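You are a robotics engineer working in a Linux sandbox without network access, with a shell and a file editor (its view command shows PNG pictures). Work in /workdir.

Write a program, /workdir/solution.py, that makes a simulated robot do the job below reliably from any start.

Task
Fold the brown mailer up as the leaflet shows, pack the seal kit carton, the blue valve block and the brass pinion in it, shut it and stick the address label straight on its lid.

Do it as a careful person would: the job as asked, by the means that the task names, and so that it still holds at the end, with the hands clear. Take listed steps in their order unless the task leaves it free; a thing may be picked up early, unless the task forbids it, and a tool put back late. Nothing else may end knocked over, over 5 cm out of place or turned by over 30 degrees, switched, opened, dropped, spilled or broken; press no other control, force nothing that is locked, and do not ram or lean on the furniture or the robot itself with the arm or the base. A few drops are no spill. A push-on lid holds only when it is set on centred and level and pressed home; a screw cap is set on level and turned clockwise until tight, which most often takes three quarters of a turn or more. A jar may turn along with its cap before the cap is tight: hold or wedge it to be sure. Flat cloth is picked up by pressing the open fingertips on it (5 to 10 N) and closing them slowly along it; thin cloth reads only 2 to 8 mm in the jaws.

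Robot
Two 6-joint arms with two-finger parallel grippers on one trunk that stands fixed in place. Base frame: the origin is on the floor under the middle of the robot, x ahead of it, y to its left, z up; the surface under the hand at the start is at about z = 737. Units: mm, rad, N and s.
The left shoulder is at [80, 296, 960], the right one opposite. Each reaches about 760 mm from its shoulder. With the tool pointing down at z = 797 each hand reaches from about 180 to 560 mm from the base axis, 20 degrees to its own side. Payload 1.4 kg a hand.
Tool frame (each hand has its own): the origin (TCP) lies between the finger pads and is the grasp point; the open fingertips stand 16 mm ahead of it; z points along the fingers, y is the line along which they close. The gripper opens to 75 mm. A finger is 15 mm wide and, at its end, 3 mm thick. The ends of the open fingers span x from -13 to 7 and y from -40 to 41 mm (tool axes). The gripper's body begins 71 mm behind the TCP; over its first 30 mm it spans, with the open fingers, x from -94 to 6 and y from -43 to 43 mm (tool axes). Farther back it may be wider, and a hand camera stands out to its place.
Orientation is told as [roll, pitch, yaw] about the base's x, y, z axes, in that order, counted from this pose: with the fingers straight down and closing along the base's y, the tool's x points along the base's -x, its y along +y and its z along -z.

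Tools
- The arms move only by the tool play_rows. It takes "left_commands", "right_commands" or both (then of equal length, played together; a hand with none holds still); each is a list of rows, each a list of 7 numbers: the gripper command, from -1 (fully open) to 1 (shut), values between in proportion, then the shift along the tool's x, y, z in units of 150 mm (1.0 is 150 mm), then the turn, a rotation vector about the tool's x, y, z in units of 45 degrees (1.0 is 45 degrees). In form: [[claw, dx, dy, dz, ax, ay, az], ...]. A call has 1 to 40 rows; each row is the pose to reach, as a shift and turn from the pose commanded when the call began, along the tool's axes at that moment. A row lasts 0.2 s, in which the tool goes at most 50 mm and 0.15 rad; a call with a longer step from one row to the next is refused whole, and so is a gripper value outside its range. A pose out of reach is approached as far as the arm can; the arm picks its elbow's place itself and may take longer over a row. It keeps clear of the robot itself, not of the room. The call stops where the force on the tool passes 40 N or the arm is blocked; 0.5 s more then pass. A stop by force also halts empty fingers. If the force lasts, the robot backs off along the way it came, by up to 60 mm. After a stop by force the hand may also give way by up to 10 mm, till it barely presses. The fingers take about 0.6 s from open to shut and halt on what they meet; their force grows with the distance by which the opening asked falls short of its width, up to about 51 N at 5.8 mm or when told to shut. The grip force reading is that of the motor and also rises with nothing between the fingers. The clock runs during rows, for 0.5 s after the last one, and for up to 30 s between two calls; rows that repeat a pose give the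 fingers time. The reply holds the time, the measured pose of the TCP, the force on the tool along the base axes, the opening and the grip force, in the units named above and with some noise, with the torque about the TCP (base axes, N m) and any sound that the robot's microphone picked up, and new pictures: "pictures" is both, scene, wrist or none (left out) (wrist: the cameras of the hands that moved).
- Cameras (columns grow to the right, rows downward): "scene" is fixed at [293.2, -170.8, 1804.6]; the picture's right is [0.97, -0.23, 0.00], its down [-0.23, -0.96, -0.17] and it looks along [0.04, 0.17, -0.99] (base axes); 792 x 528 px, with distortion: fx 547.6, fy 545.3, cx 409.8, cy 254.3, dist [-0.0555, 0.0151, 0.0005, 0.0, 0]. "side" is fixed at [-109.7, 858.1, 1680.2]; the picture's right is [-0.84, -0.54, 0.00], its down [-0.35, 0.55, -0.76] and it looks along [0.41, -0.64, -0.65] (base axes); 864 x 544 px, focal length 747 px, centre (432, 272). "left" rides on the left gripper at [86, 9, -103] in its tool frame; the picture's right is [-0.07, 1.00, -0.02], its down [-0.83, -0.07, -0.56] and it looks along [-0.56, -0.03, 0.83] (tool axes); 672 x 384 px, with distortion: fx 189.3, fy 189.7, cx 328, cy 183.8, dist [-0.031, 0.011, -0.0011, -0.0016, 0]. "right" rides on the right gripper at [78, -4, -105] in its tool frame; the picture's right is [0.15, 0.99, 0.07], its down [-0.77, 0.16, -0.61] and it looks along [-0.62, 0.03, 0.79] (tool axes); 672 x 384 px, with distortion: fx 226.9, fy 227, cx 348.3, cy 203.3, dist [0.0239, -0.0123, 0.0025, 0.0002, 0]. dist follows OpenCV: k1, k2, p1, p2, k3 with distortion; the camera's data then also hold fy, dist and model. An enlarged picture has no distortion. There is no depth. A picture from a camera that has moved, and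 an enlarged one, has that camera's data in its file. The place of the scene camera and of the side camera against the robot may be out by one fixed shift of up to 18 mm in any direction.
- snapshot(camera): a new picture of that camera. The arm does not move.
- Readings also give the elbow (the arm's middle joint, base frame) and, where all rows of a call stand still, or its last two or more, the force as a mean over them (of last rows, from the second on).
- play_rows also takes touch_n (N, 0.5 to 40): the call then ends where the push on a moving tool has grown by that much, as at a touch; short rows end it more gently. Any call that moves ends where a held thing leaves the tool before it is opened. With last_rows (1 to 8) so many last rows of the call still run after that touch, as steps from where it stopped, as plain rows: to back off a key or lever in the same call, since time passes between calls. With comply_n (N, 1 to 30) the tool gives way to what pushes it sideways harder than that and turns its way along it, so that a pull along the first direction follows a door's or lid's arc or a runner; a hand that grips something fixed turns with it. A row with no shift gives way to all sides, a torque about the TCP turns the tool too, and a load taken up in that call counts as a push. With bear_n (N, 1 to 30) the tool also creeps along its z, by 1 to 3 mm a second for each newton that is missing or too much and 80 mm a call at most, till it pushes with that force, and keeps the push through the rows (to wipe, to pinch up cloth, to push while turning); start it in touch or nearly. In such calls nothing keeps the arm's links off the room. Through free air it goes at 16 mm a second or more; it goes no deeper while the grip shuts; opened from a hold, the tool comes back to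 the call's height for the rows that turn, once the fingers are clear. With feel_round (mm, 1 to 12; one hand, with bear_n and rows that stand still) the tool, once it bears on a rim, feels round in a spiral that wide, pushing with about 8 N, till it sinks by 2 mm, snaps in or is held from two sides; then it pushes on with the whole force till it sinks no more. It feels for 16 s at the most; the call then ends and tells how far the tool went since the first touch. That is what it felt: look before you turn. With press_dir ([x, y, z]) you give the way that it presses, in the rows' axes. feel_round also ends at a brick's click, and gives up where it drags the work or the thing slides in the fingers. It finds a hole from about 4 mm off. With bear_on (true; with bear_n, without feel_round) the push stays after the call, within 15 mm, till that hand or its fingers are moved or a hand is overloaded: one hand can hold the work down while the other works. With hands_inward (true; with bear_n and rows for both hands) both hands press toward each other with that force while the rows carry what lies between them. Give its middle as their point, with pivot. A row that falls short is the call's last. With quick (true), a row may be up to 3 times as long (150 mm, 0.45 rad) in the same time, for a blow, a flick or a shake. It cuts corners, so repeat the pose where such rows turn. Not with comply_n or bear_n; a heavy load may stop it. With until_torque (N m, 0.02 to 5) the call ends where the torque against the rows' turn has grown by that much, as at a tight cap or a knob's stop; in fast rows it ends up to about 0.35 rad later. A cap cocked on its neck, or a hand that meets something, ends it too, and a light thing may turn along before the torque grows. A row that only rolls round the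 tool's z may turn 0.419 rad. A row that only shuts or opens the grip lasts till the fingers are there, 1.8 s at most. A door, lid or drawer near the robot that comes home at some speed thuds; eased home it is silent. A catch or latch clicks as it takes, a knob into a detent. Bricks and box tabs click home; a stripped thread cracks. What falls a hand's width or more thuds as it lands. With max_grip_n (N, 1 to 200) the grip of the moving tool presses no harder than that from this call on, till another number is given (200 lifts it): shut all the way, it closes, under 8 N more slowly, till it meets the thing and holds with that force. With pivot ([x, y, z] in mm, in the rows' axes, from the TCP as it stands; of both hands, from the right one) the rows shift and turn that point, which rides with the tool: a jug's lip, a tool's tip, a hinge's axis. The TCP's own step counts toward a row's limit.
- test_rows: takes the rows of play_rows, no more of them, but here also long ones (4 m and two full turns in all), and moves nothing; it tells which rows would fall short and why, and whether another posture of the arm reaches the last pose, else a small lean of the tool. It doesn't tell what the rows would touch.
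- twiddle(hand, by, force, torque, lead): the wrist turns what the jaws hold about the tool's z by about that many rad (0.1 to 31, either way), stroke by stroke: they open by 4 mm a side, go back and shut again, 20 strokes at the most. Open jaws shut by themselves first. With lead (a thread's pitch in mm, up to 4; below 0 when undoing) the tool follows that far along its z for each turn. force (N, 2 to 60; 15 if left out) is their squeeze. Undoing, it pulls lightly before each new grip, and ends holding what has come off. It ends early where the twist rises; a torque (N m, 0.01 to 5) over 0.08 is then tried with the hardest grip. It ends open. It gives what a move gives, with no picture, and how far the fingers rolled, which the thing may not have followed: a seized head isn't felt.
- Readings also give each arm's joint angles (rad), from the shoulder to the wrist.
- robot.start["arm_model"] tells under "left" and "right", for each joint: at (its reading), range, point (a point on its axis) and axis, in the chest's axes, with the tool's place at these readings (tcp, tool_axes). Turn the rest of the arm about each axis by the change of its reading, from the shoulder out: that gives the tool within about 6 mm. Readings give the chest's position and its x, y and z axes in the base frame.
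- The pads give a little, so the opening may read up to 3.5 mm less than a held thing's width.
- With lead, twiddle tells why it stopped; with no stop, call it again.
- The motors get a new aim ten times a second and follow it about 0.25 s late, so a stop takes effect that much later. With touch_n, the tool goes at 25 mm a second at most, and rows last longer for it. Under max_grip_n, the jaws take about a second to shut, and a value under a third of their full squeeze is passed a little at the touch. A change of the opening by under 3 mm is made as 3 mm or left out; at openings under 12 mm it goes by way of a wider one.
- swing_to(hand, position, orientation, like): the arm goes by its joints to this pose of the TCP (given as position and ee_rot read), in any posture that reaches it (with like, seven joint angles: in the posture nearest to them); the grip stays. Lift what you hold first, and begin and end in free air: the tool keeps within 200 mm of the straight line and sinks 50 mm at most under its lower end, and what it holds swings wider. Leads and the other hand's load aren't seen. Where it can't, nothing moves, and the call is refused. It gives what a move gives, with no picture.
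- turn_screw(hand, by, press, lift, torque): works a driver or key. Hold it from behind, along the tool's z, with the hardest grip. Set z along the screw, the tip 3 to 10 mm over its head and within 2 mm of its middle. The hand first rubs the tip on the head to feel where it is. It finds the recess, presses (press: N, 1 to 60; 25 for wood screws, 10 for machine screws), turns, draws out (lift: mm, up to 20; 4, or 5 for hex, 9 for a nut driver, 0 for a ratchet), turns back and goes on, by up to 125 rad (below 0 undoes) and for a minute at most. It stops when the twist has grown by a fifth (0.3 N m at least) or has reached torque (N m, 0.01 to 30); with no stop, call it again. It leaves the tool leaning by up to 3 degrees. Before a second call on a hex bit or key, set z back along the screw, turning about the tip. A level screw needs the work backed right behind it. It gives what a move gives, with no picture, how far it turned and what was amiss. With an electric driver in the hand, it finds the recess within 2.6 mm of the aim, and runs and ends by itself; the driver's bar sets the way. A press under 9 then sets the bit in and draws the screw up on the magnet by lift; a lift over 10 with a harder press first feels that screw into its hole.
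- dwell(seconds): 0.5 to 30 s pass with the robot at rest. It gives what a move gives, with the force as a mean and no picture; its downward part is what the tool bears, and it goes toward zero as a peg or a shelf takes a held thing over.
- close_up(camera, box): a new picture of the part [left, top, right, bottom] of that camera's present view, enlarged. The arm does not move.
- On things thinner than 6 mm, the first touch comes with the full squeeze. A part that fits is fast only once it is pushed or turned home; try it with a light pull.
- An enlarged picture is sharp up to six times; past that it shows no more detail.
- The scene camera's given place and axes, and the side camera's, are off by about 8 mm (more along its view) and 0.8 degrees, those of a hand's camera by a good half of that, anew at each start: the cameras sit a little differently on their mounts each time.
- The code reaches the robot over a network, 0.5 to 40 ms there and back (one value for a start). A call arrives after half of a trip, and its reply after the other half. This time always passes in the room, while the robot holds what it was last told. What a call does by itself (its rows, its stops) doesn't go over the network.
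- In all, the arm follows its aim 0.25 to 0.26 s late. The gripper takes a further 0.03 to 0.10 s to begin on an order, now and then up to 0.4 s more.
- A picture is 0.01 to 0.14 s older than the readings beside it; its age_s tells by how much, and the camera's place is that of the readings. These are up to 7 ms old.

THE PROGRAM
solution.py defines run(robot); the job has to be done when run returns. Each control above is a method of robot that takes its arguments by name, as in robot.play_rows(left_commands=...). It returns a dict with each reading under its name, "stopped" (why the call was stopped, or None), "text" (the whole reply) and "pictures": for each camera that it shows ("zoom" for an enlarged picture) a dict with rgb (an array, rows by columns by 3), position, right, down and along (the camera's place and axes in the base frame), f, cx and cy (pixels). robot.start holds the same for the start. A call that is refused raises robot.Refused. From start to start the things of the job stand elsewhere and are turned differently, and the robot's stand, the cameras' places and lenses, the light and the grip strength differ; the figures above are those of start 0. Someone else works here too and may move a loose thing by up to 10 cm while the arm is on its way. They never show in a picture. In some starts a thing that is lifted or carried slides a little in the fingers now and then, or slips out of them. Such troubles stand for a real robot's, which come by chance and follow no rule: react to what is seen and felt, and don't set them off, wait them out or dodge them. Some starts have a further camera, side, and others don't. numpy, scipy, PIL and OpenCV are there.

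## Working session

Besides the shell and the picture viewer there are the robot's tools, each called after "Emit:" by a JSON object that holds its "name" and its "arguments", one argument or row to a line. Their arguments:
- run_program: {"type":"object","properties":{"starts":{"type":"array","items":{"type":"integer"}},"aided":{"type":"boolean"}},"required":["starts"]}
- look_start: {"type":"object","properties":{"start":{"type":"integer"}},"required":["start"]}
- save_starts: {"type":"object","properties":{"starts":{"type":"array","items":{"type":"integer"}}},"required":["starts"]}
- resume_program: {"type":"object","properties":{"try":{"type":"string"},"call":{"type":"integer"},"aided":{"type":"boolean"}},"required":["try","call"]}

Start 0 reads:
t: 0.0
left_position: [311.6, 238.4, 1021.7]
left_ee_rot: [0.005, 0.017, -0.002]
left_ft_force: [-0.7, 0.6, 0.0]
left_torque: [-0.01, 0.01, -0.04]
left_grip_width: 74.9
left_finger_force: 0.1
left_joint angles: [0.206, 0.141, 0.0, 1.511, 1.506, 1.573, 0.206]
left_elbow: [116.0, 288.0, 1221.0]
right_position: [292.8, -412.0, 977.6]
right_ee_rot: [-0.011, 0.002, -0.002]
right_ft_force: [-0.8, -0.2, -0.1]
right_torque: [0.0, -0.02, -0.02]
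right_grip_width: 74.9
right_finger_force: 0.1
right_joint angles: [-0.379, 0.098, 0.0, 1.731, 1.309, 1.581, -0.377]
right_elbow: [103.0, -316.9, 1223.0]
chest position: [0.0, -0.1, 959.8]
chest axes: [[1.0, 0.0, 0.0], [0.0, 1.0, 0.0], [0.0, 0.0, 1.0]]
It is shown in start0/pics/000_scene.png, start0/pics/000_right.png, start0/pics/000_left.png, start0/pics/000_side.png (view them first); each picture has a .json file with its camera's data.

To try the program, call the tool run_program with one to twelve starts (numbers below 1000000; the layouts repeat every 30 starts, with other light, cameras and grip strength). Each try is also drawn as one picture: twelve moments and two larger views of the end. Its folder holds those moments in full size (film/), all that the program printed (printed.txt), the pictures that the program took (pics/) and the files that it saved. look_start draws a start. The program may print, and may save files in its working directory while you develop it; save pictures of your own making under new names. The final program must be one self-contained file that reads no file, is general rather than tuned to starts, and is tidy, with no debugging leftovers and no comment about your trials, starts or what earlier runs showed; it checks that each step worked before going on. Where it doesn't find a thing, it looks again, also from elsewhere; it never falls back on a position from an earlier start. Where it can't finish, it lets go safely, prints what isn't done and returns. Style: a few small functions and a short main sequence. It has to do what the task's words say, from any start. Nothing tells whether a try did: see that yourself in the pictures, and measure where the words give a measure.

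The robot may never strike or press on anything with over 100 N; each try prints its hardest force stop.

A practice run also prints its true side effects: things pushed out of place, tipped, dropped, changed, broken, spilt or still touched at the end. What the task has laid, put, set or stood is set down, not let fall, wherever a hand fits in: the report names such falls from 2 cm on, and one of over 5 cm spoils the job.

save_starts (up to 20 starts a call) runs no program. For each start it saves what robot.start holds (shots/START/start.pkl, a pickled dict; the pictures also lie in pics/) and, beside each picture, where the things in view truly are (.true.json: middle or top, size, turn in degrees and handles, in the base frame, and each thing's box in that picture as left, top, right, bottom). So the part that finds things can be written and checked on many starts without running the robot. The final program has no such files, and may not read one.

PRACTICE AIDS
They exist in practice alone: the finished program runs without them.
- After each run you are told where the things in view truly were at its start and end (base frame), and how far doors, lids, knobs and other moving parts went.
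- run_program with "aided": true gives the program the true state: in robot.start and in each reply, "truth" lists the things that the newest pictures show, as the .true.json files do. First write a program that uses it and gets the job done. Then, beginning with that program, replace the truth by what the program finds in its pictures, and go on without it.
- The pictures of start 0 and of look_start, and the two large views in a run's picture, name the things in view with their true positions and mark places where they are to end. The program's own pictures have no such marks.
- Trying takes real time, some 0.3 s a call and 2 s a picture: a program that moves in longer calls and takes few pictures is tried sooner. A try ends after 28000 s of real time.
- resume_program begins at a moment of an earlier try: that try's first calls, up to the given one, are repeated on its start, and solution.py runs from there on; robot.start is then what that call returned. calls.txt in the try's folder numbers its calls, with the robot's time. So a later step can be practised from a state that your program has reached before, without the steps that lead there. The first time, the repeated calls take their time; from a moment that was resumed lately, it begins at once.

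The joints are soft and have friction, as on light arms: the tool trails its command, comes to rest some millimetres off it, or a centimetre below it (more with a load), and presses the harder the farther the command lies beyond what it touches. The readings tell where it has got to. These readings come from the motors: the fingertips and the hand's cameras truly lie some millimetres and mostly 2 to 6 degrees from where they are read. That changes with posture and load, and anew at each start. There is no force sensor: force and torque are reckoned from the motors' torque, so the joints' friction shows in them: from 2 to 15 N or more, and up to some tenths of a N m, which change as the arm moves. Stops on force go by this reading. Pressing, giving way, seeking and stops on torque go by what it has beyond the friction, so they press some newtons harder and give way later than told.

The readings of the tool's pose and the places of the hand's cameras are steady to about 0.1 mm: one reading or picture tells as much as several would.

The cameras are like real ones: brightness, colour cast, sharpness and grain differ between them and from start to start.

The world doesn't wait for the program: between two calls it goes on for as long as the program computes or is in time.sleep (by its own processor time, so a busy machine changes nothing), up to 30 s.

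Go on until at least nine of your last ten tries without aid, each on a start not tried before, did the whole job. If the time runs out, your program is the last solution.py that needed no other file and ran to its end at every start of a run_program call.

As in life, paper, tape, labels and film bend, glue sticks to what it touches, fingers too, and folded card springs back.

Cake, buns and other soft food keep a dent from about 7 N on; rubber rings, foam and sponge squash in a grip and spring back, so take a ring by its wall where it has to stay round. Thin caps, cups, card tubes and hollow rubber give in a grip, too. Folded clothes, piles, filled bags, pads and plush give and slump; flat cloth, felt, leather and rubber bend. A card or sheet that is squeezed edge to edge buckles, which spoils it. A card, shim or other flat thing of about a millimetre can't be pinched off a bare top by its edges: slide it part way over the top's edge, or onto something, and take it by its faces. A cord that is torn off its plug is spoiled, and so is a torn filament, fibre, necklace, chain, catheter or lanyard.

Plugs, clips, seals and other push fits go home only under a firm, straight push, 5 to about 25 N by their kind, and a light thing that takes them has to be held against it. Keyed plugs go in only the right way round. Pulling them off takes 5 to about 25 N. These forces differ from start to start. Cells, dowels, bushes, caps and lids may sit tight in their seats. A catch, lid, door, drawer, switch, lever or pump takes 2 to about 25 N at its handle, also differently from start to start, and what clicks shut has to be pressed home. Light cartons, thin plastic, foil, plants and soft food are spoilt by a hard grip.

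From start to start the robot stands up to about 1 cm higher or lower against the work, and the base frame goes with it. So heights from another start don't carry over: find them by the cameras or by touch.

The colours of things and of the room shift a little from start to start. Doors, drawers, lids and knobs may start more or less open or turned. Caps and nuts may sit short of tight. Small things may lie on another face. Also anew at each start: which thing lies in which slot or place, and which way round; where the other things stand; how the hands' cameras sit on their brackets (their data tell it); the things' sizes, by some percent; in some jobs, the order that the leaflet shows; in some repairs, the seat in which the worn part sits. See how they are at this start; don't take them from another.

```bash
cd /workdir; ls -laR . | head -50; cat start0/pics/*.json; nproc; free -g; python3 -c "import cv2, scipy, numpy; print(cv2.__version__, scipy.__version__, numpy.__version__)"; pip list 2>/dev/null
```

```text
.:
total 16
drwxr-xr-x  4 agent agent 4096 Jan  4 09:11 .
drwxr-xr-x 22 root  root  4096 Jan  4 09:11 ..
drwxr-xr-x  2 agent agent 4096 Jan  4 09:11 pics
drwxr-xr-x  3 agent agent 4096 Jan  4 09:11 start0

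./pics:
total 8
drwxr-xr-x 2 agent agent 4096 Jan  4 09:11 .
drwxr-xr-x 4 agent agent 4096 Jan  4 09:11 ..

./start0:
total 12
drwxr-xr-x 3 agent agent 4096 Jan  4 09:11 .
drwxr-xr-x 4 agent agent 4096 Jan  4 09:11 ..
drwxr-xr-x 2 agent agent 4096 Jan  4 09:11 pics

./start0/pics:
total 1984
drwxr-xr-x 2 agent agent   4096 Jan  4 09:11 .
drwxr-xr-x 3 agent agent   4096 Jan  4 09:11 ..
-rw-r--r-- 1 agent agent    274 Jan  1  1970 000_left.json
-rw-r--r-- 1 agent agent 329136 Jan  1  1970 000_left.png
-rw-r--r-- 1 agent agent    275 Jan  1  1970 000_right.json
-rw-r--r-- 1 agent agent 356384 Jan  1  1970 000_right.png
-rw-r--r-- 1 agent agent    269 Jan  1  1970 000_scene.json
-rw-r--r-- 1 agent agent 519508 Jan  1  1970 000_scene.png
-rw-r--r-- 1 agent agent    196 Jan  1  1970 000_side.json
-rw-r--r-- 1 agent agent 791353 Jan  1  1970 000_side.png
{"position": [227.7, 247.0, 1124.9], "right": [0.0694, 0.9974, 0.0189], "down": [0.8358, -0.0684, 0.5449], "along": [0.5447, -0.022, -0.8384], "f": 189.3, "cx": 328.0, "cy": 183.8, "fy": 189.7, "dist": [-0.031, 0.011, -0.0011, -0.0016, 0], "model": "radial", "age_s": 0.022}{"position": [216.2, -414.8, 1081.4], "right": [-0.1449, 0.986, -0.0824], "down": [0.7764, 0.1649, 0.6083], "along": [0.6133, 0.0242, -0.7894], "f": 226.9, "cx": 348.3, "cy": 203.3, "fy": 227.0, "dist": [0.0239, -0.0123, 0.0025, 0.0002, 0], "model": "radial", "age_s": 0.022}{"position": [293.2, -170.8, 1804.6], "right": [0.9722, -0.2341, 0.0], "down": [-0.2306, -0.9579, -0.1707], "along": [0.04, 0.166, -0.9853], "f": 547.6, "cx": 409.8, "cy": 254.3, "fy": 545.3, "dist": [-0.0555, 0.0151, 0.0005, 0.0, 0], "model": "radial", "age_s": 0.102}{"position": [-109.7, 858.1, 1680.2], "right": [-0.8416, -0.54, 0.0], "down": [-0.3519, 0.5484, -0.7586], "along": [0.4097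, -0.6385, -0.6516], "f": 747.3, "cx": 432.0, "cy": 272.0, "age_s": 0.094}2
               total        used        free      shared  buff/cache   available
Mem:               3           0           3           0           0           3
Swap:              0           0           0
4.12.0 1.16.1 2.3.5
```

View /workdir/start0/pics/000_scene.png

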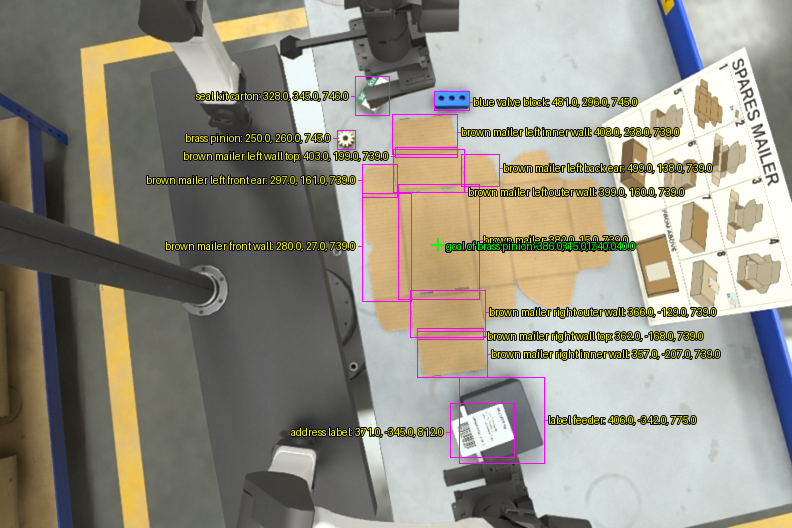

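View /workdir/start0/pics/000_side.png

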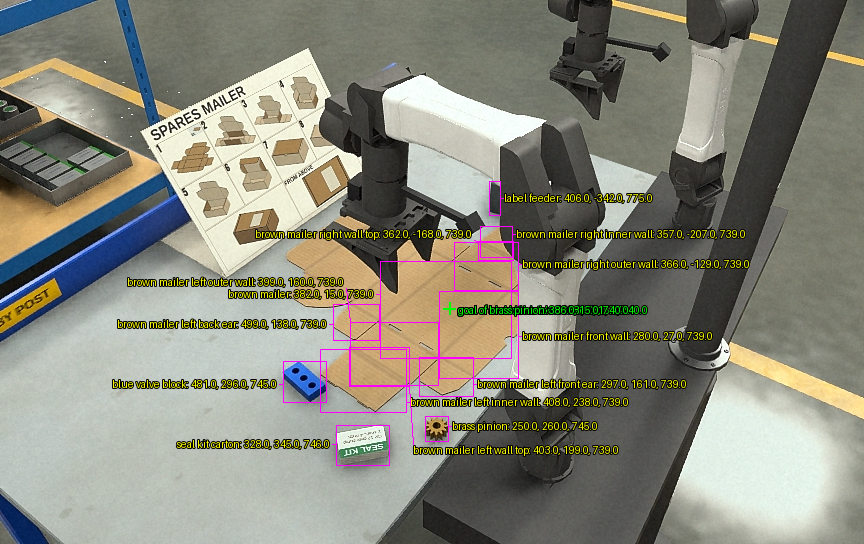

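View /workdir/start0/pics/000_left.png

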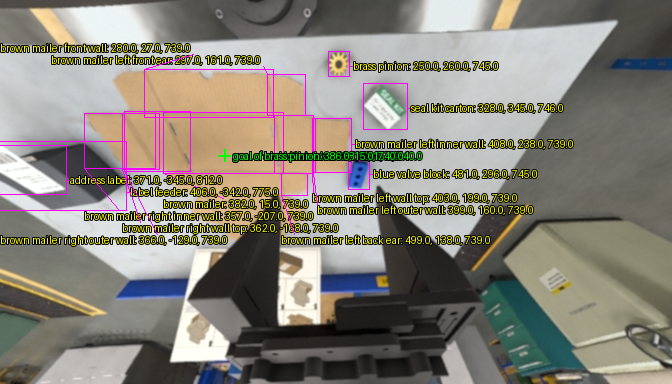

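View /workdir/start0/pics/000_right.png

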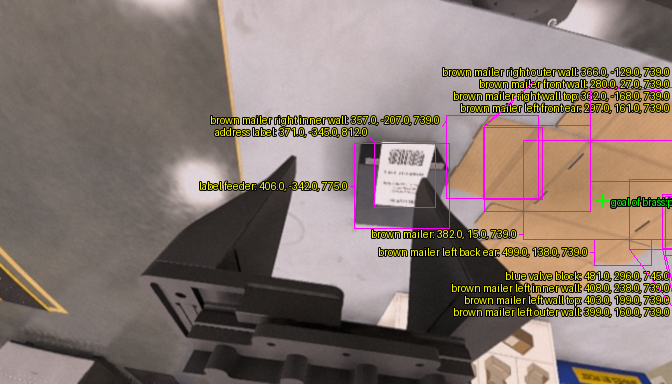

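Emit:
{"name": "save_starts", "arguments": {
  "starts": [0,1,2,3,4,5,6,7,8,9,10,11,12,13,14,15,16,17,18,19]
}}

```text
shots/0: start.pkl, pics/000_scene.true.json, pics/000_right.true.json, pics/000_left.true.json, pics/000_side.true.json
shots/1: start.pkl, pics/000_scene.true.json, pics/000_right.true.json, pics/000_left.true.json, pics/000_side.true.json
shots/2: start.pkl, pics/000_scene.true.json, pics/000_right.true.json, pics/000_left.true.json, pics/000_side.true.json
shots/3: start.pkl, pics/000_scene.true.json, pics/000_right.true.json, pics/000_left.true.json, pics/000_side.true.json
shots/4: start.pkl, pics/000_scene.true.json, pics/000_right.true.json, pics/000_left.true.json, pics/000_side.true.json
shots/5: start.pkl, pics/000_scene.true.json, pics/000_right.true.json, pics/000_left.true.json, pics/000_side.true.json
shots/6: start.pkl, pics/000_scene.true.json, pics/000_right.true.json, pics/000_left.true.json, pics/000_side.true.json
shots/7: start.pkl, pics/000_scene.true.json, pics/000_right.true.json, pics/000_left.true.json, pics/000_side.true.json
shots/8: start.pkl, pics/000_scene.true.json, pics/000_right.true.json, pics/000_left.true.json, pics/000_side.true.json
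shots/9: start.pkl, pics/000_scene.true.json, pics/000_right.true.json, pics/000_left.true.json, pics/000_side.true.json
shots/10: start.pkl, pics/000_scene.true.json, pics/000_right.true.json, pics/000_left.true.json, pics/000_side.true.json
shots/11: start.pkl, pics/000_scene.true.json, pics/000_right.true.json, pics/000_left.true.json, pics/000_side.true.json
shots/12: start.pkl, pics/000_scene.true.json, pics/000_right.true.json, pics/000_left.true.json, pics/000_side.true.json
shots/13: start.pkl, pics/000_scene.true.json, pics/000_right.true.json, pics/000_left.true.json, pics/000_side.true.json
shots/14: start.pkl, pics/000_scene.true.json, pics/000_right.true.json, pics/000_left.true.json, pics/000_side.true.json
shots/15: start.pkl, pics/000_scene.true.json, pics/000_right.true.json, pics/000_left.true.json, pics/000_side.true.json
shots/16: start.pkl, pics/000_scene.true.json, pics/000_right.true.json, pics/000_left.true.json, pics/000_side.true.json
shots/17: start.pkl, pics/000_scene.true.json, pics/000_right.true.json, pics/000_left.true.json, pics/000_side.true.json
shots/18: start.pkl, pics/000_scene.true.json, pics/000_right.true.json, pics/000_left.true.json, pics/000_side.true.json
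shots/19: start.pkl, pics/000_scene.true.json, pics/000_right.true.json, pics/000_left.true.json, pics/000_side.true.json
```

Emit:
{"name": "save_starts", "arguments": {
  "starts": [20,21,22,23,24,25,26,27,28,29,30,31,32,33,34,35,36,37,38,39]
}}

```text
shots/20: start.pkl, pics/000_scene.true.json, pics/000_right.true.json, pics/000_left.true.json, pics/000_side.true.json
shots/21: start.pkl, pics/000_scene.true.json, pics/000_right.true.json, pics/000_left.true.json, pics/000_side.true.json
shots/22: start.pkl, pics/000_scene.true.json, pics/000_right.true.json, pics/000_left.true.json, pics/000_side.true.json
shots/23: start.pkl, pics/000_scene.true.json, pics/000_right.true.json, pics/000_left.true.json, pics/000_side.true.json
shots/24: start.pkl, pics/000_scene.true.json, pics/000_right.true.json, pics/000_left.true.json, pics/000_side.true.json
shots/25: start.pkl, pics/000_scene.true.json, pics/000_right.true.json, pics/000_left.true.json, pics/000_side.true.json
shots/26: start.pkl, pics/000_scene.true.json, pics/000_right.true.json, pics/000_left.true.json, pics/000_side.true.json
shots/27: start.pkl, pics/000_scene.true.json, pics/000_right.true.json, pics/000_left.true.json, pics/000_side.true.json
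shots/28: start.pkl, pics/000_scene.true.json, pics/000_right.true.json, pics/000_left.true.json, pics/000_side.true.json
shots/29: start.pkl, pics/000_scene.true.json, pics/000_right.true.json, pics/000_left.true.json, pics/000_side.true.json
shots/30: start.pkl, pics/000_scene.true.json, pics/000_right.true.json, pics/000_left.true.json, pics/000_side.true.json
shots/31: start.pkl, pics/000_scene.true.json, pics/000_right.true.json, pics/000_left.true.json, pics/000_side.true.json
shots/32: start.pkl, pics/000_scene.true.json, pics/000_right.true.json, pics/000_left.true.json, pics/000_side.true.json
shots/33: start.pkl, pics/000_scene.true.json, pics/000_right.true.json, pics/000_left.true.json, pics/000_side.true.json
shots/34: start.pkl, pics/000_scene.true.json, pics/000_right.true.json, pics/000_left.true.json, pics/000_side.true.json
shots/35: start.pkl, pics/000_scene.true.json, pics/000_right.true.json, pics/000_left.true.json, pics/000_side.true.json
shots/36: start.pkl, pics/000_scene.true.json, pics/000_right.true.json, pics/000_left.true.json, pics/000_side.true.json
shots/37: start.pkl, pics/000_scene.true.json, pics/000_right.true.json, pics/000_left.true.json, pics/000_side.true.json
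shots/38: start.pkl, pics/000_scene.true.json, pics/000_right.true.json, pics/000_left.true.json, pics/000_side.true.json
shots/39: start.pkl, pics/000_scene.true.json, pics/000_right.true.json, pics/000_left.true.json, pics/000_side.true.json
```

```bash
cd /workdir; ls -la shots/0 shots/0/pics; cat shots/0/pics/000_scene.true.json; echo; python3 -c "
import pickle
d=pickle.load(open('shots/0/start.pkl','rb'))
for k,v in d.items():
    if k=='pictures':
        for c,p in v.items(): print(c,{a:(b if a!='rgb' else b.shape) for a,b in p.items()})
    else: print(k,':',v)
"
```

```text
shots/0:
total 4132
drwxr-xr-x  3 agent agent    4096 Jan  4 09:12 .
drwxr-xr-x 42 agent agent    4096 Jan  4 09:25 ..
drwxr-xr-x  2 agent agent    4096 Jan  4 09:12 pics
-rw-r--r--  1 agent agent 4218198 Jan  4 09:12 start.pkl

shots/0/pics:
total 1960
drwxr-xr-x 2 agent agent   4096 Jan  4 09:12 .
drwxr-xr-x 3 agent agent   4096 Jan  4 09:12 ..
-rw-r--r-- 1 agent agent    274 Jan  1  1970 000_left.json
-rw-r--r-- 1 agent agent 305573 Jan  1  1970 000_left.png
-rw-r--r-- 1 agent agent   3275 Jan  1  1970 000_left.true.json
-rw-r--r-- 1 agent agent    275 Jan  1  1970 000_right.json
-rw-r--r-- 1 agent agent 342519 Jan  1  1970 000_right.png
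-rw-r--r-- 1 agent agent   3223 Jan  1  1970 000_right.true.json
-rw-r--r-- 1 agent agent    269 Jan  1  1970 000_scene.json
-rw-r--r-- 1 agent agent 506943 Jan  1  1970 000_scene.png
-rw-r--r-- 1 agent agent   3280 Jan  1  1970 000_scene.true.json
-rw-r--r-- 1 agent agent    196 Jan  1  1970 000_side.json
-rw-r--r-- 1 agent agent 805059 Jan  1  1970 000_side.png
-rw-r--r-- 1 agent agent   3253 Jan  1  1970 000_side.true.json
{"time_s": 0.0, "things": [{"name": "brown mailer", "centre": [382.0, 15.0, 739.0], "size": [216.0, 133.0, 3.0], "yaw": -96.0, "tilt": 0, "foot_top_z": [737.0, 740.0], "box": [398, 184, 479, 299]}, {"name": "seal kit carton", "centre": [328.0, 345.0, 746.0], "size": [71.0, 46.0, 17.0], "yaw": 45.0, "tilt": 0, "foot_top_z": [737.0, 754.0], "box": [355, 76, 389, 115]}, {"name": "brown mailer inside", "top": [386.0, 15.0, 740.0], "size": [172.0, 106.0], "yaw": -96.0}, {"name": "blue valve block", "centre": [481.0, 296.0, 745.0], "size": [71.0, 34.0, 16.0], "yaw": -13.0, "tilt": 0, "foot_top_z": [737.0, 754.0], "box": [434, 91, 469, 110]}, {"name": "brass pinion", "centre": [250.0, 260.0, 745.0], "size": [35.0, 35.0, 16.0], "yaw": 61.0, "tilt": 0, "foot_top_z": [737.0, 753.0], "box": [337, 130, 355, 149]}, {"name": "address label", "centre": [371.0, -345.0, 812.0], "size": [64.0, 96.0, 0.0], "yaw": -84.0, "tilt": 0, "foot_top_z": [811.0, 813.0], "box": [450, 403, 514, 457]}, {"name": "label feeder", "centre": [406.0, -342.0, 775.0], "size": [120.0, 118.0, 75.0], "yaw": -84.0, "tilt": 0, "foot_top_z": [737.0, 812.0], "box": [459, 377, 544, 463]}, {"name": "brown mailer left front ear", "centre": [297.0, 161.0, 739.0], "handles": [[303.0, 185.0, 739.0]], "moves": "turns", "axis": [0.99, -0.11, 0.0], "pivot": [291.0, 131.0, 739.0], "now": -0.0, "shut_open":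 [90.0, 0.0], "box": [362, 164, 397, 197]}, {"name": "brown mailer left inner wall", "centre": [408.0, 238.0, 739.0], "handles": [[411.0, 266.0, 739.0]], "moves": "turns", "axis": [0.99, -0.11, 0.0], "pivot": [404.0, 202.0, 739.0], "now": 0.0, "shut_open": [90.0, 0.0], "box": [392, 114, 457, 154]}, {"name": "brown mailer left wall top", "centre": [403.0, 199.0, 739.0], "moves": "turns", "axis": [0.99, -0.11, 0.0], "pivot": [403.0, 196.0, 739.0], "now": 0.0, "shut_open": [90.0, 0.0], "box": [395, 147, 457, 157]}, {"name": "brown mailer left outer wall", "centre": [399.0, 160.0, 739.0], "moves": "turns", "axis": [0.99, -0.11, 0.0], "pivot": [395.0, 123.0, 739.0], "now": 0.0, "shut_open": [90.0, 0.0], "box": [393, 149, 464, 192]}, {"name": "brown mailer right inner wall", "centre": [357.0, -207.0, 739.0], "handles": [[354.0, -235.0, 739.0]], "moves": "turns", "axis": [-0.99, 0.11, 0.0], "pivot": [361.0, -171.0, 739.0], "now": 0.0, "shut_open": [90.0, 0.0], "box": [417, 331, 487, 377]}, {"name": "brown mailer right wall top", "centre": [362.0, -168.0, 739.0], "moves": "turns", "axis": [-0.99, 0.11, 0.0], "pivot": [362.0, -165.0, 739.0], "now": 0.0, "shut_open": [90.0, 0.0], "box": [417, 328, 483, 339]}, {"name": "brown mailer front wall", "centre": [280.0, 27.0, 739.0], "moves": "turns", "axis": [0.11, 0.99, 0.0], "pivot": [316.0, 23.0, 739.0], "now": 0.0, "shut_open": [90.0, 0.0], "box": [362, 193, 411, 301]}, {"name": "brown mailer left back ear", "centre": [499.0, 138.0, 739.0], "handles": [[497.0, 163.0, 739.0]], "moves": "turns", "axis": [0.99, -0.11, 0.0], "pivot": [497.0, 108.0, 739.0], "now": 0.0, "shut_open": [90.0, 0.0], "box": [461, 154, 499, 186]}, {"name": "brown mailer right outer wall", "centre": [366.0, -129.0, 739.0], "moves": "turns", "axis": [-0.99, 0.11,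 0.0], "pivot": [370.0, -92.0, 739.0], "now": -0.0, "shut_open": [90.0, 0.0], "box": [410, 290, 485, 337]}]}
stopped : None
text : t: 0.0
left_position: [311.6, 238.4, 1021.7]
left_ee_rot: [0.005, 0.017, -0.002]
left_ft_force: [-0.7, 0.6, 0.0]
left_torque: [-0.01, 0.01, -0.04]
left_grip_width: 74.9
left_finger_force: 0.1
left_joint angles: [0.206, 0.141, 0.0, 1.511, 1.506, 1.573, 0.206]
left_elbow: [116.0, 288.0, 1221.0]
right_position: [292.8, -412.0, 977.6]
right_ee_rot: [-0.011, 0.002, -0.002]
right_ft_force: [-0.8, -0.2, -0.1]
right_torque: [0.0, -0.02, -0.02]
right_grip_width: 74.9
right_finger_force: 0.1
right_joint angles: [-0.379, 0.098, 0.0, 1.731, 1.309, 1.581, -0.377]
right_elbow: [103.0, -316.9, 1223.0]
chest position: [0.0, -0.1, 959.8]
chest axes: [[1.0, 0.0, 0.0], [0.0, 1.0, 0.0], [0.0, 0.0, 1.0]]
t : 0.0
left_position : [311.6, 238.4, 1021.7]
left_ee_rot : [0.005, 0.017, -0.002]
left_ft_force : [-0.7, 0.6, 0.0]
left_torque : [-0.01, 0.01, -0.04]
left_grip_width : 74.9
left_finger_force : 0.1
left_joint angles : [0.206, 0.141, 0.0, 1.511, 1.506, 1.573, 0.206]
left_elbow : [116.0, 288.0, 1221.0]
right_position : [292.8, -412.0, 977.6]
right_ee_rot : [-0.011, 0.002, -0.002]
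right_ft_force : [-0.8, -0.2, -0.1]
right_torque : [0.0, -0.02, -0.02]
right_grip_width : 74.9
right_finger_force : 0.1
right_joint angles : [-0.379, 0.098, 0.0, 1.731, 1.309, 1.581, -0.377]
right_elbow : [103.0, -316.9, 1223.0]
chest position : [0.0, -0.1, 959.8]
chest axes : [[1.0, 0.0, 0.0], [0.0, 1.0, 0.0], [0.0, 0.0, 1.0]]
scene {'position': array([ 293.2, -170.8, 1804.6]), 'right': array([ 0.9722, -0.2341,  0.    ]), 'down': array([-0.2306, -0.9579, -0.1707]), 'along': array([ 0.04  ,  0.166 , -0.9853]), 'f': 547.6, 'cx': 409.8, 'cy': 254.3, 'fy': 545.3, 'dist': array([-0.0555,  0.0151,  0.0005,  0.    ,  0.    ]), 'model': 'radial', 'age_s': 0.102, 'rgb': (528, 792, 3)}
right {'position': array([ 216.2, -414.8, 1081.4]), 'right': array([-0.1449,  0.986 , -0.0824]), 'down': array([0.7764, 0.1649, 0.6083]), 'along': array([ 0.6133,  0.0242, -0.7894]), 'f': 226.9, 'cx': 348.3, 'cy': 203.3, 'fy': 227.0, 'dist': array([ 0.0239, -0.0123,  0.0025,  0.0002,  0.    ]), 'model': 'radial', 'age_s': 0.022, 'rgb': (384, 672, 3)}
left {'position': array([ 227.7,  247. , 1124.9]), 'right': array([0.0694, 0.9974, 0.0189]), 'down': array([ 0.8358, -0.0684,  0.5449]), 'along': array([ 0.5447, -0.022 , -0.8384]), 'f': 189.3, 'cx': 328.0, 'cy': 183.8, 'fy': 189.7, 'dist': array([-0.031 ,  0.011 , -0.0011, -0.0016,  0.    ]), 'model': 'radial', 'age_s': 0.022, 'rgb': (384, 672, 3)}
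side {'position': array([-109.7,  858.1, 1680.2]), 'right': array([-0.8416, -0.54  ,  0.    ]), 'down': array([-0.3519,  0.5484, -0.7586]), 'along': array([ 0.4097, -0.6385, -0.6516]), 'f': 747.3, 'cx': 432.0, 'cy': 272.0, 'age_s': 0.094, 'rgb': (544, 864, 3)}
arm_model : {'left': {'at': [0.2063, 0.14067, 0.0, 1.51215, 1.50657, 1.57202, 0.20543], 'range': [[-2.58309, 3.01942], [-1.53589, 2.05949], [0.0, 0.0], [0.03491, 3.05433], [-1.53589, 1.53589], [0.03491, 3.10669], [-2.05949, 2.05949]], 'point': [[60.0, 300.0, -40.9], [79.6, 295.9, 0.0], [79.6, 295.9, 0.0], [115.8, 288.3, 261.4], [359.6, 237.3, 301.1], [397.0, 229.5, 226.4], [357.7, 237.7, 191.9]], 'axis': [[0.0, 0.0, -1.0], [0.2049, 0.9788, 0.0], [0.0, 0.0, 0.0], [0.2049, 0.9788, 0.0], [0.2049, 0.9788, 0.0], [0.9786, -0.2049, -0.0178], [0.0172, -0.0049, 0.9998]], 'slides': [False, False, False, False, False, False, False], 'tcp': [311.5, 238.4, 61.6], 'tool_axes': [[-0.9999, 0.001, 0.0172], [0.0011, 1.0, 0.0048], [-0.0172, 0.0049, -0.9998]]}, 'right': {'at': [-0.37909, 0.09844, 0.0, 1.73189, 1.3097, 1.58109, -0.37751], 'range': [[-2.58309, 3.01942], [-1.53589, 2.05949], [0.0, 0.0], [0.03491, 3.05433], [-1.53589, 1.53589], [0.03491, 3.10669], [-2.05949, 2.05949]], 'point': [[60.0, -300.0, -40.9], [78.6, -307.4, 0.0], [78.6, -307.4, 0.0], [102.7, -317.0, 262.7], [337.0, -410.3, 257.9], [373.8, -425.0, 184.0], [337.0, -410.8, 148.6]], 'axis': [[0.0, 0.0, 1.0], [0.3701, 0.929, 0.0], [0.0, 0.0, 0.0], [0.3701, 0.929, 0.0], [0.3701, 0.929, 0.0], [-0.929, 0.3701, -0.0018], [-0.0021, -0.0102, -0.9999]], 'slides': [False, False, False, False, False, False, False], 'tcp': [292.7, -412.0, 17.7], 'tool_axes': [[-1.0, 0.0018, 0.0021], [0.0017, 0.9999, -0.0102], [-0.0021, -0.0102, -0.9999]]}}
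```

```bash
cd /workdir; cat > tab.py <<'E'
import json,glob,pickle,numpy as np
for s in range(40):
    th={}
    for c in ['scene','side','left','right']:
        try:
            for t in json.load(open(f'shots/{s}/pics/000_{c}.true.json'))['things']: th.setdefault(t['name'],t)
        except Exception as e: print(s,c,'none')
    d=pickle.load(open(f'shots/{s}/start.pkl','rb'))
    out=f'{s:2d} '
    for n in ['brown mailer','seal kit carton','blue valve block','brass pinion','address label','label feeder']:
        t=th.get(n)
        out+= ('%s %s %d | '%([int(x) for x in t['centre']],[int(x) for x in t['size']],t['yaw'])).replace(', ',',') if t else 'None | '
    print(out)
    print('     ', d['pictures']['scene']['position'], d['pictures']['scene']['f'], d['pictures']['scene']['rgb'].shape, list(d['pictures']), d['pictures']['left']['f'], d['pictures']['right']['f'], d['pictures']['left']['rgb'].shape, d['pictures'].get('side',{}).get('position'))
names=set()
for f in glob.glob('shots/*/pics/*.true.json'):
    for t in json.load(open(f))['things']: names.add(t['name'])
print(sorted(names))
E
python3 tab.py
python3 -c "
import cv2,numpy as np
for k in range(3):
    ims=[cv2.resize(cv2.imread(f'shots/{s}/pics/000_scene.png'),(660,440)) for s in range(k*12,k*12+12)]
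    cv2.imwrite(f'pics/m{k}.png',np.vstack([np.hstack(ims[i*3:i*3+3]) for i in range(4)]))
"
```

```text
 0 [382,15,739] [216,133,3] -96 | [328,345,746] [71,46,17] 45 | [481,296,745] [71,34,16] -13 | [250,260,745] [35,35,16] 61 | [371,-345,812] [64,96,0] -84 | [406,-342,775] [120,118,75] -84 | 
      [ 293.2 -170.8 1804.6] 547.6 (528, 792, 3) ['scene', 'right', 'left', 'side'] 189.3 226.9 (384, 672, 3) [-109.7  858.1 1680.2]
 1 [401,-76,737] [216,133,3] -76 | [638,225,744] [75,48,17] 157 | [576,176,744] [68,33,16] -9 | [431,216,744] [33,33,16] -165 | [404,-449,811] [64,96,0] -86 | None | 
      [  75.1  227.4 2138.2] 694.8 (528, 792, 3) ['scene', 'right', 'left', 'side'] 187.6 185.3 (384, 672, 3) [   -5.1 -1034.9  1605.6]
 2 [339,9,745] [216,133,3] -102 | [327,343,751] [75,48,15] 134 | [507,269,752] [62,30,17] -164 | [207,251,752] [35,35,17] 103 | [367,-453,818] [64,96,0] -61 | None | 
      [  99.2  -96.8 1825.9] 512.5 (528, 792, 3) ['scene', 'right', 'left', 'side'] 254.3 193.7 (384, 672, 3) [ 204.4 -728.6 1501.6]
 3 [394,-4,733] [216,133,3] -103 | [384,300,739] [66,42,16] 130 | [489,300,739] [63,31,16] -113 | [561,246,740] [34,34,17] -145 | [455,-440,806] [64,96,0] -91 | None | 
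      [ 279.8  102.1 1855.2] 437.4 (528, 792, 3) ['scene', 'right', 'left', 'side'] 178.5 199.9 (384, 672, 3) [ 349.7  833.9 1912.9]
 4 [427,-113,750] [216,133,3] -112 | [512,262,757] [74,48,17] 62 | [604,243,756] [67,33,15] -136 | [399,267,757] [34,34,17] 166 | [542,-454,823] [64,96,0] -140 | [565,-481,786] [120,118,75] -140 | 
      [ 213.1   44.6 1850.5] 500.9 (528, 792, 3) ['scene', 'right', 'left', 'side'] 204.9 190.5 (384, 672, 3) [ 199.6 -589.  1667. ]
 5 [429,-20,751] [216,133,3] -115 | [594,392,758] [75,48,17] 84 | [403,329,757] [65,32,15] -179 | [459,436,758] [33,33,17] 16 | [471,-389,824] [64,96,0] -78 | [505,-381,787] [120,118,75] -78 | 
      [ 337.8 -151.5 1890.5] 445.6 (528, 792, 3) ['scene', 'right', 'left', 'side'] 203.9 193.2 (384, 672, 3) [ 250.1  572.7 1707.7]
 6 [317,80,739] [216,133,3] -114 | [449,458,746] [73,47,17] 51 | [573,240,746] [64,31,17] 172 | [368,377,746] [34,34,16] -91 | [247,-403,813] [64,96,0] -108 | None | 
      [ 273.3  211.7 1861.8] 385.7 (528, 792, 3) ['scene', 'right', 'left', 'side'] 274.5 178.1 (384, 672, 3) [ 323.1  800.7 1495. ]
 7 [370,-35,734] [216,133,3] -100 | [682,190,741] [76,49,17] -86 | [361,331,740] [61,30,15] 4 | [291,307,741] [36,36,17] 102 | [365,-475,808] [64,96,0] -114 | None | 
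      [ 187.1 -146.4 1848.7] 417.1 (528, 792, 3) ['scene', 'right', 'left', 'side'] 224.0 190.3 (384, 672, 3) [  57.1 -765.4 1510. ]
 8 [347,216,741] [216,133,3] -86 | [601,447,747] [71,45,15] 86 | [457,568,747] [70,34,16] -110 | [258,573,747] [37,37,16] 55 | [633,-50,814] [64,96,0] -107 | None | 
      [ 265.4  -61.6 1770.1] 614.8 (528, 792, 3) ['scene', 'right', 'left', 'side'] 252.1 182.3 (384, 672, 3) [-239.7 1078.1 2200.7]
 9 [391,168,736] [216,133,3] -84 | [582,532,742] [65,42,16] 62 | [465,682,742] [66,32,15] -157 | [289,579,742] [33,33,16] 176 | [687,-192,809] [64,96,0] -45 | None | 
      [ 108.   111.4 1803.3] 627.8 (528, 792, 3) ['scene', 'right', 'left', 'side'] 209.1 217.6 (384, 672, 3) [ 404.4 -589.3 1456.8]
10 [453,-72,740] [216,133,3] -48 | [427,340,747] [67,43,15] -157 | [569,304,747] [68,33,16] 10 | [317,202,747] [37,37,17] 152 | [619,-384,814] [64,96,0] -73 | None | 
      [ 383.5  -70.3 1792.2] 491.0 (528, 792, 3) ['scene', 'right', 'left', 'side'] 202.9 198.2 (384, 672, 3) [  283.2 -1057.2  1573.8]
11 [410,33,736] [216,133,3] -107 | [727,216,743] [69,44,17] 135 | [365,267,743] [68,33,16] -28 | [548,351,743] [37,37,17] 35 | [557,-424,810] [64,96,0] -86 | None | 
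      [ 238.4  -41.  1748.5] 513.7 (528, 792, 3) ['scene', 'right', 'left', 'side'] 182.5 226.5 (384, 672, 3) [1024.8  281.5 1535.9]
12 [384,35,740] [216,133,3] -104 | [296,448,747] [70,45,16] 64 | [552,380,747] [67,32,16] -43 | [458,562,747] [34,34,16] -136 | [471,-331,814] [64,96,0] -85 | [506,-328,776] [120,118,75] -85 | 
      [ 230.7   62.7 1851.5] 556.7 (528, 792, 3) ['scene', 'right', 'left', 'side'] 229.1 191.7 (384, 672, 3) [ 858.2 -439.2 1514.4]
13 [393,132,734] [216,133,3] -92 | [435,606,741] [69,44,17] 18 | [522,374,740] [66,32,15] -59 | [489,482,741] [37,37,17] 99 | [695,-192,808] [64,96,0] -50 | None | 
      [ 380.2  108.7 1841.6] 577.0 (528, 792, 3) ['scene', 'right', 'left', 'side'] 201.5 197.5 (384, 672, 3) [ 369.8 -631.5 1365. ]
14 [363,14,742] [216,133,3] -71 | [321,329,749] [69,44,17] -116 | [248,364,749] [68,33,16] -90 | [452,252,749] [37,37,16] -105 | [494,-359,816] [64,96,0] -52 | None | 
      [ 547.1   89.2 1825.8] 433.2 (528, 792, 3) ['scene', 'right', 'left', 'side'] 226.1 182.3 (384, 672, 3) [ 104.5 -707.9 1418.5]
15 [370,93,742] [216,133,3] -89 | [642,348,748] [66,43,16] 19 | [472,306,749] [66,32,17] 133 | [411,444,748] [36,36,15] -44 | [349,-419,815] [64,96,0] -71 | None | 
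      [  51.4 -121.8 1823.9] 510.5 (528, 792, 3) ['scene', 'right', 'left', 'side'] 186.5 185.0 (384, 672, 3) [ -19.2  920.9 1773.7]
16 [252,132,749] [216,133,3] -73 | [213,532,755] [67,43,15] -9 | [458,412,756] [65,31,17] 28 | [454,484,756] [35,35,17] 26 | [348,-360,822] [64,96,0] -63 | None | 
      [ 491.2  303.1 2262.8] 681.2 (528, 792, 3) ['scene', 'right', 'left', 'side'] 197.1 238.4 (384, 672, 3) [ 225.1  966.8 1407.4]
17 [334,-25,746] [216,133,3] -76 | [594,393,753] [70,45,17] -43 | [390,244,752] [62,30,15] -166 | [470,312,752] [35,35,16] 55 | [443,-427,819] [64,96,0] -101 | None | 
      [  98.4 -180.7 1778. ] 537.8 (528, 792, 3) ['scene', 'right', 'left', 'side'] 203.1 205.8 (384, 672, 3) [1218.3   11.4 1909.2]
18 [471,-160,739] [216,133,3] -14 | [484,259,746] [71,45,15] 49 | [345,196,746] [65,32,15] -17 | [588,262,746] [33,33,16] -21 | [443,-501,813] [64,96,0] -132 | None | 
      [ 675.7  -41.7 2162.1] 652.9 (528, 792, 3) ['scene', 'right', 'left', 'side'] 193.9 198.7 (384, 672, 3) [  29.3 -724.9 1429.4]
19 [264,-83,737] [216,133,3] -96 | [299,236,743] [67,43,16] 71 | [414,262,743] [70,34,16] 177 | [572,254,743] [33,33,16] 87 | [385,-507,810] [64,96,0] -71 | None | 
      [  84.7  101.5 1760.3] 464.2 (528, 792, 3) ['scene', 'right', 'left', 'side'] 186.8 231.1 (384, 672, 3) [1044.7 -265.8 1463.6]
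20 [414,-131,738] [216,133,3] -103 | [449,311,745] [72,46,16] 6 | [613,108,745] [63,31,16] 14 | [464,188,745] [33,33,16] -50 | [426,-537,812] [64,96,0] -88 | None | 
      [ 280.3  312.8 2191.7] 639.8 (528, 792, 3) ['scene', 'right', 'left', 'side'] 218.4 210.0 (384, 672, 3) [ 520.2  691.9 1541.1]
21 [265,191,736] [216,133,3] -111 | [384,546,742] [70,45,15] -26 | [125,603,743] [65,32,15] 21 | [259,638,743] [34,34,15] -5 | [359,-210,810] [64,96,0] -84 | [394,-206,772] [120,118,75] -84 | 
      [ 209.1  118.4 1847.7] 628.5 (528, 792, 3) ['scene', 'right', 'left', 'side'] 185.0 234.6 (384, 672, 3) [ 755.6 -181.9 1658.5]
22 [347,-32,747] [216,133,3] -74 | [377,300,754] [65,42,17] 3 | [545,286,753] [68,33,16] 140 | [531,369,754] [37,37,16] -157 | [533,-412,821] [64,96,0] -88 | None | 
      [  80.3   78.  1796.9] 590.8 (528, 792, 3) ['scene', 'right', 'left', 'side'] 206.4 201.4 (384, 672, 3) [1066.7 -201.3 1578.7]
23 [398,85,741] [216,133,3] -74 | [375,445,748] [75,48,17] -70 | [726,424,747] [69,34,16] 169 | [438,317,748] [33,33,16] -149 | [338,-362,814] [64,96,0] -127 | None | 
      [ 251.6  190.1 1852.9] 389.1 (528, 792, 3) ['scene', 'right', 'left', 'side'] 211.7 248.1 (384, 672, 3) [  11.1  904.8 1800.2]
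24 [428,63,742] [216,133,3] -15 | [248,508,749] [71,46,16] 9 | [430,522,748] [70,34,16] 170 | [283,397,748] [34,34,15] 88 | [339,-269,815] [64,96,0] -96 | [374,-272,778] [120,118,75] -96 | 
      [ 244.8 -196.1 1802.5] 455.9 (528, 792, 3) ['scene', 'right', 'left', 'side'] 205.6 244.1 (384, 672, 3) [-228.  -736.1 2260.6]
25 [455,52,743] [216,133,3] -53 | [393,482,750] [74,48,17] 174 | [523,348,749] [67,32,16] -155 | [237,346,749] [36,36,16] -28 | [424,-456,816] [64,96,0] -89 | None | 
      [ 274.5   27.1 1907.9] 413.4 (528, 792, 3) ['scene', 'right', 'left', 'side'] 245.5 246.6 (384, 672, 3) [ 485.9 -851.5 1417.3]
26 [433,-78,737] [216,133,3] -120 | [518,272,743] [71,46,16] -140 | [701,46,743] [70,34,16] -153 | [405,202,744] [36,36,16] -98 | [463,-495,810] [64,96,0] -114 | None | 
      [ 172.1   79.8 1828.4] 450.4 (528, 792, 3) ['scene', 'right', 'left', 'side'] 215.7 221.8 (384, 672, 3) [ 160.8  653.2 1985.4]
27 [357,-125,750] [216,133,3] -108 | [558,311,756] [71,45,15] 155 | [375,172,757] [63,31,17] -75 | [493,224,757] [34,34,17] 25 | [273,-517,823] [64,96,0] -86 | None | 
      [   7.1  -91.1 2207.4] 715.9 (528, 792, 3) ['scene', 'right', 'left', 'side'] 218.5 209.1 (384, 672, 3) [ 381.9  637.7 1609.6]
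28 [322,-18,736] [216,133,3] -126 | [498,336,742] [70,45,16] 21 | [346,431,743] [61,30,17] -49 | [396,256,742] [32,32,15] 153 | [338,-347,809] [64,96,0] -103 | None | 
      [ 296.   279.3 1770.3] 440.8 (528, 792, 3) ['scene', 'right', 'left', 'side'] 210.2 258.0 (384, 672, 3) [ 355.7  811.8 1349.8]
29 [333,-107,744] [216,133,3] -100 | [384,313,752] [68,44,17] -161 | [525,216,751] [64,31,15] 70 | [414,174,751] [37,37,17] -143 | [477,-460,818] [64,96,0] -129 | None | 
      [ 204.2   62.8 1840.2] 516.4 (528, 792, 3) ['scene', 'right', 'left', 'side'] 224.5 222.1 (384, 672, 3) [1135.8 -284.1 1491.8]
30 [382,15,739] [216,133,3] -96 | [328,345,746] [71,46,17] 45 | [481,296,745] [71,34,16] -13 | [250,260,745] [35,35,16] 61 | [371,-345,812] [64,96,0] -84 | None | 
      [ 153.3 -152.6 1769.9] 449.7 (528, 792, 3) ['scene', 'right', 'left', 'side'] 218.9 177.9 (384, 672, 3) [ 250.6 -776.7 1343. ]
31 [401,-76,737] [216,133,3] -76 | [638,225,744] [75,48,17] 157 | [576,176,744] [68,33,16] -9 | [431,216,744] [33,33,16] -165 | [404,-449,811] [64,96,0] -86 | [439,-447,773] [120,118,75] -86 | 
      [ 187.2  -66.3 1828.8] 523.0 (528, 792, 3) ['scene', 'right', 'left', 'side'] 210.0 261.4 (384, 672, 3) [ 784.8  691.3 1501.1]
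32 [339,9,745] [216,133,3] -102 | [327,343,751] [75,48,15] 134 | [507,269,752] [62,30,17] -164 | [207,251,752] [35,35,17] 103 | [367,-453,818] [64,96,0] -61 | None | 
      [ 196.9 -121.8 1827.3] 409.4 (528, 792, 3) ['scene', 'right', 'left', 'side'] 210.5 221.0 (384, 672, 3) [   56.5 -1097.4  1593.6]
33 [394,-4,733] [216,133,3] -103 | [384,300,739] [66,42,16] 130 | [489,300,739] [63,31,16] -113 | [561,246,740] [34,34,17] -145 | [455,-440,806] [64,96,0] -91 | None | 
      [ 287.1  100.7 1857.8] 400.4 (528, 792, 3) ['scene', 'right', 'left', 'side'] 222.6 221.6 (384, 672, 3) [ 471.5  722.4 1537.6]
34 [427,-113,750] [216,133,3] -112 | [512,262,757] [74,48,17] 62 | [604,243,756] [67,33,15] -136 | [399,267,757] [34,34,17] 166 | [542,-454,823] [64,96,0] -140 | None | 
      [ 228.   150.5 2199.2] 673.9 (528, 792, 3) ['scene', 'right', 'left', 'side'] 208.6 220.2 (384, 672, 3) [ 467.8  714.6 1520.5]
35 [429,-20,751] [216,133,3] -115 | [594,392,758] [75,48,17] 84 | [403,329,757] [65,32,15] -179 | [458,436,758] [33,33,17] 16 | [471,-389,824] [64,96,0] -78 | [506,-381,787] [120,118,75] -78 | 
      [ 354.5 -253.9 1841.8] 422.5 (528, 792, 3) ['scene', 'right', 'left', 'side'] 209.9 194.4 (384, 672, 3) [-145.9 -777.3 2306.1]
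36 [317,80,739] [216,133,3] -114 | [450,458,746] [73,47,17] 51 | [573,240,746] [64,31,17] 172 | [368,377,746] [34,34,16] -91 | [246,-403,813] [64,96,0] -108 | None | 
      [ 261.6   63.5 1862.6] 354.3 (528, 792, 3) ['scene', 'right', 'left', 'side'] 207.1 181.3 (384, 672, 3) [ 123.9 1105.8 1601.7]
37 [370,-35,734] [216,133,3] -100 | [682,190,741] [76,49,17] -86 | [361,331,740] [61,30,15] 4 | [291,307,741] [36,36,17] 102 | [365,-475,808] [64,96,0] -114 | None | 
      [ 104.2   40.9 1822.6] 349.8 (528, 792, 3) ['scene', 'right', 'left', 'side'] 200.8 277.4 (384, 672, 3) [  66.6  785.3 1837.6]
38 [347,216,741] [216,133,3] -86 | [601,447,747] [71,45,15] 86 | [457,568,747] [70,34,16] -110 | [258,573,747] [37,37,16] 55 | [633,-50,814] [64,96,0] -107 | None | 
      [ 393.9  -46.6 1790.6] 564.7 (528, 792, 3) ['scene', 'right', 'left', 'side'] 206.2 173.0 (384, 672, 3) [-240.3 1104.  1569.6]
39 [391,168,736] [216,133,3] -84 | [582,532,742] [65,42,16] 62 | [465,682,742] [66,32,15] -157 | [289,579,742] [33,33,16] 176 | [687,-192,809] [64,96,0] -45 | None | 
      [ 345.5   78.2 1861.8] 473.3 (528, 792, 3) ['scene', 'right', 'left', 'side'] 216.7 218.2 (384, 672, 3) [ 264.1  936.  1511. ]
['address label', 'blue valve block', 'brass pinion', 'brown mailer', 'brown mailer back wall', 'brown mailer front wall', 'brown mailer inside', 'brown mailer left back ear', 'brown mailer left front ear', 'brown mailer left inner wall', 'brown mailer left lid wing', 'brown mailer left outer wall', 'brown mailer left wall top', 'brown mailer lid', 'brown mailer right back ear', 'brown mailer right front ear', 'brown mailer right inner wall', 'brown mailer right lid wing', 'brown mailer right outer wall', 'brown mailer right wall top', 'brown mailer tuck flap', 'label feeder', 'seal kit carton']
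```

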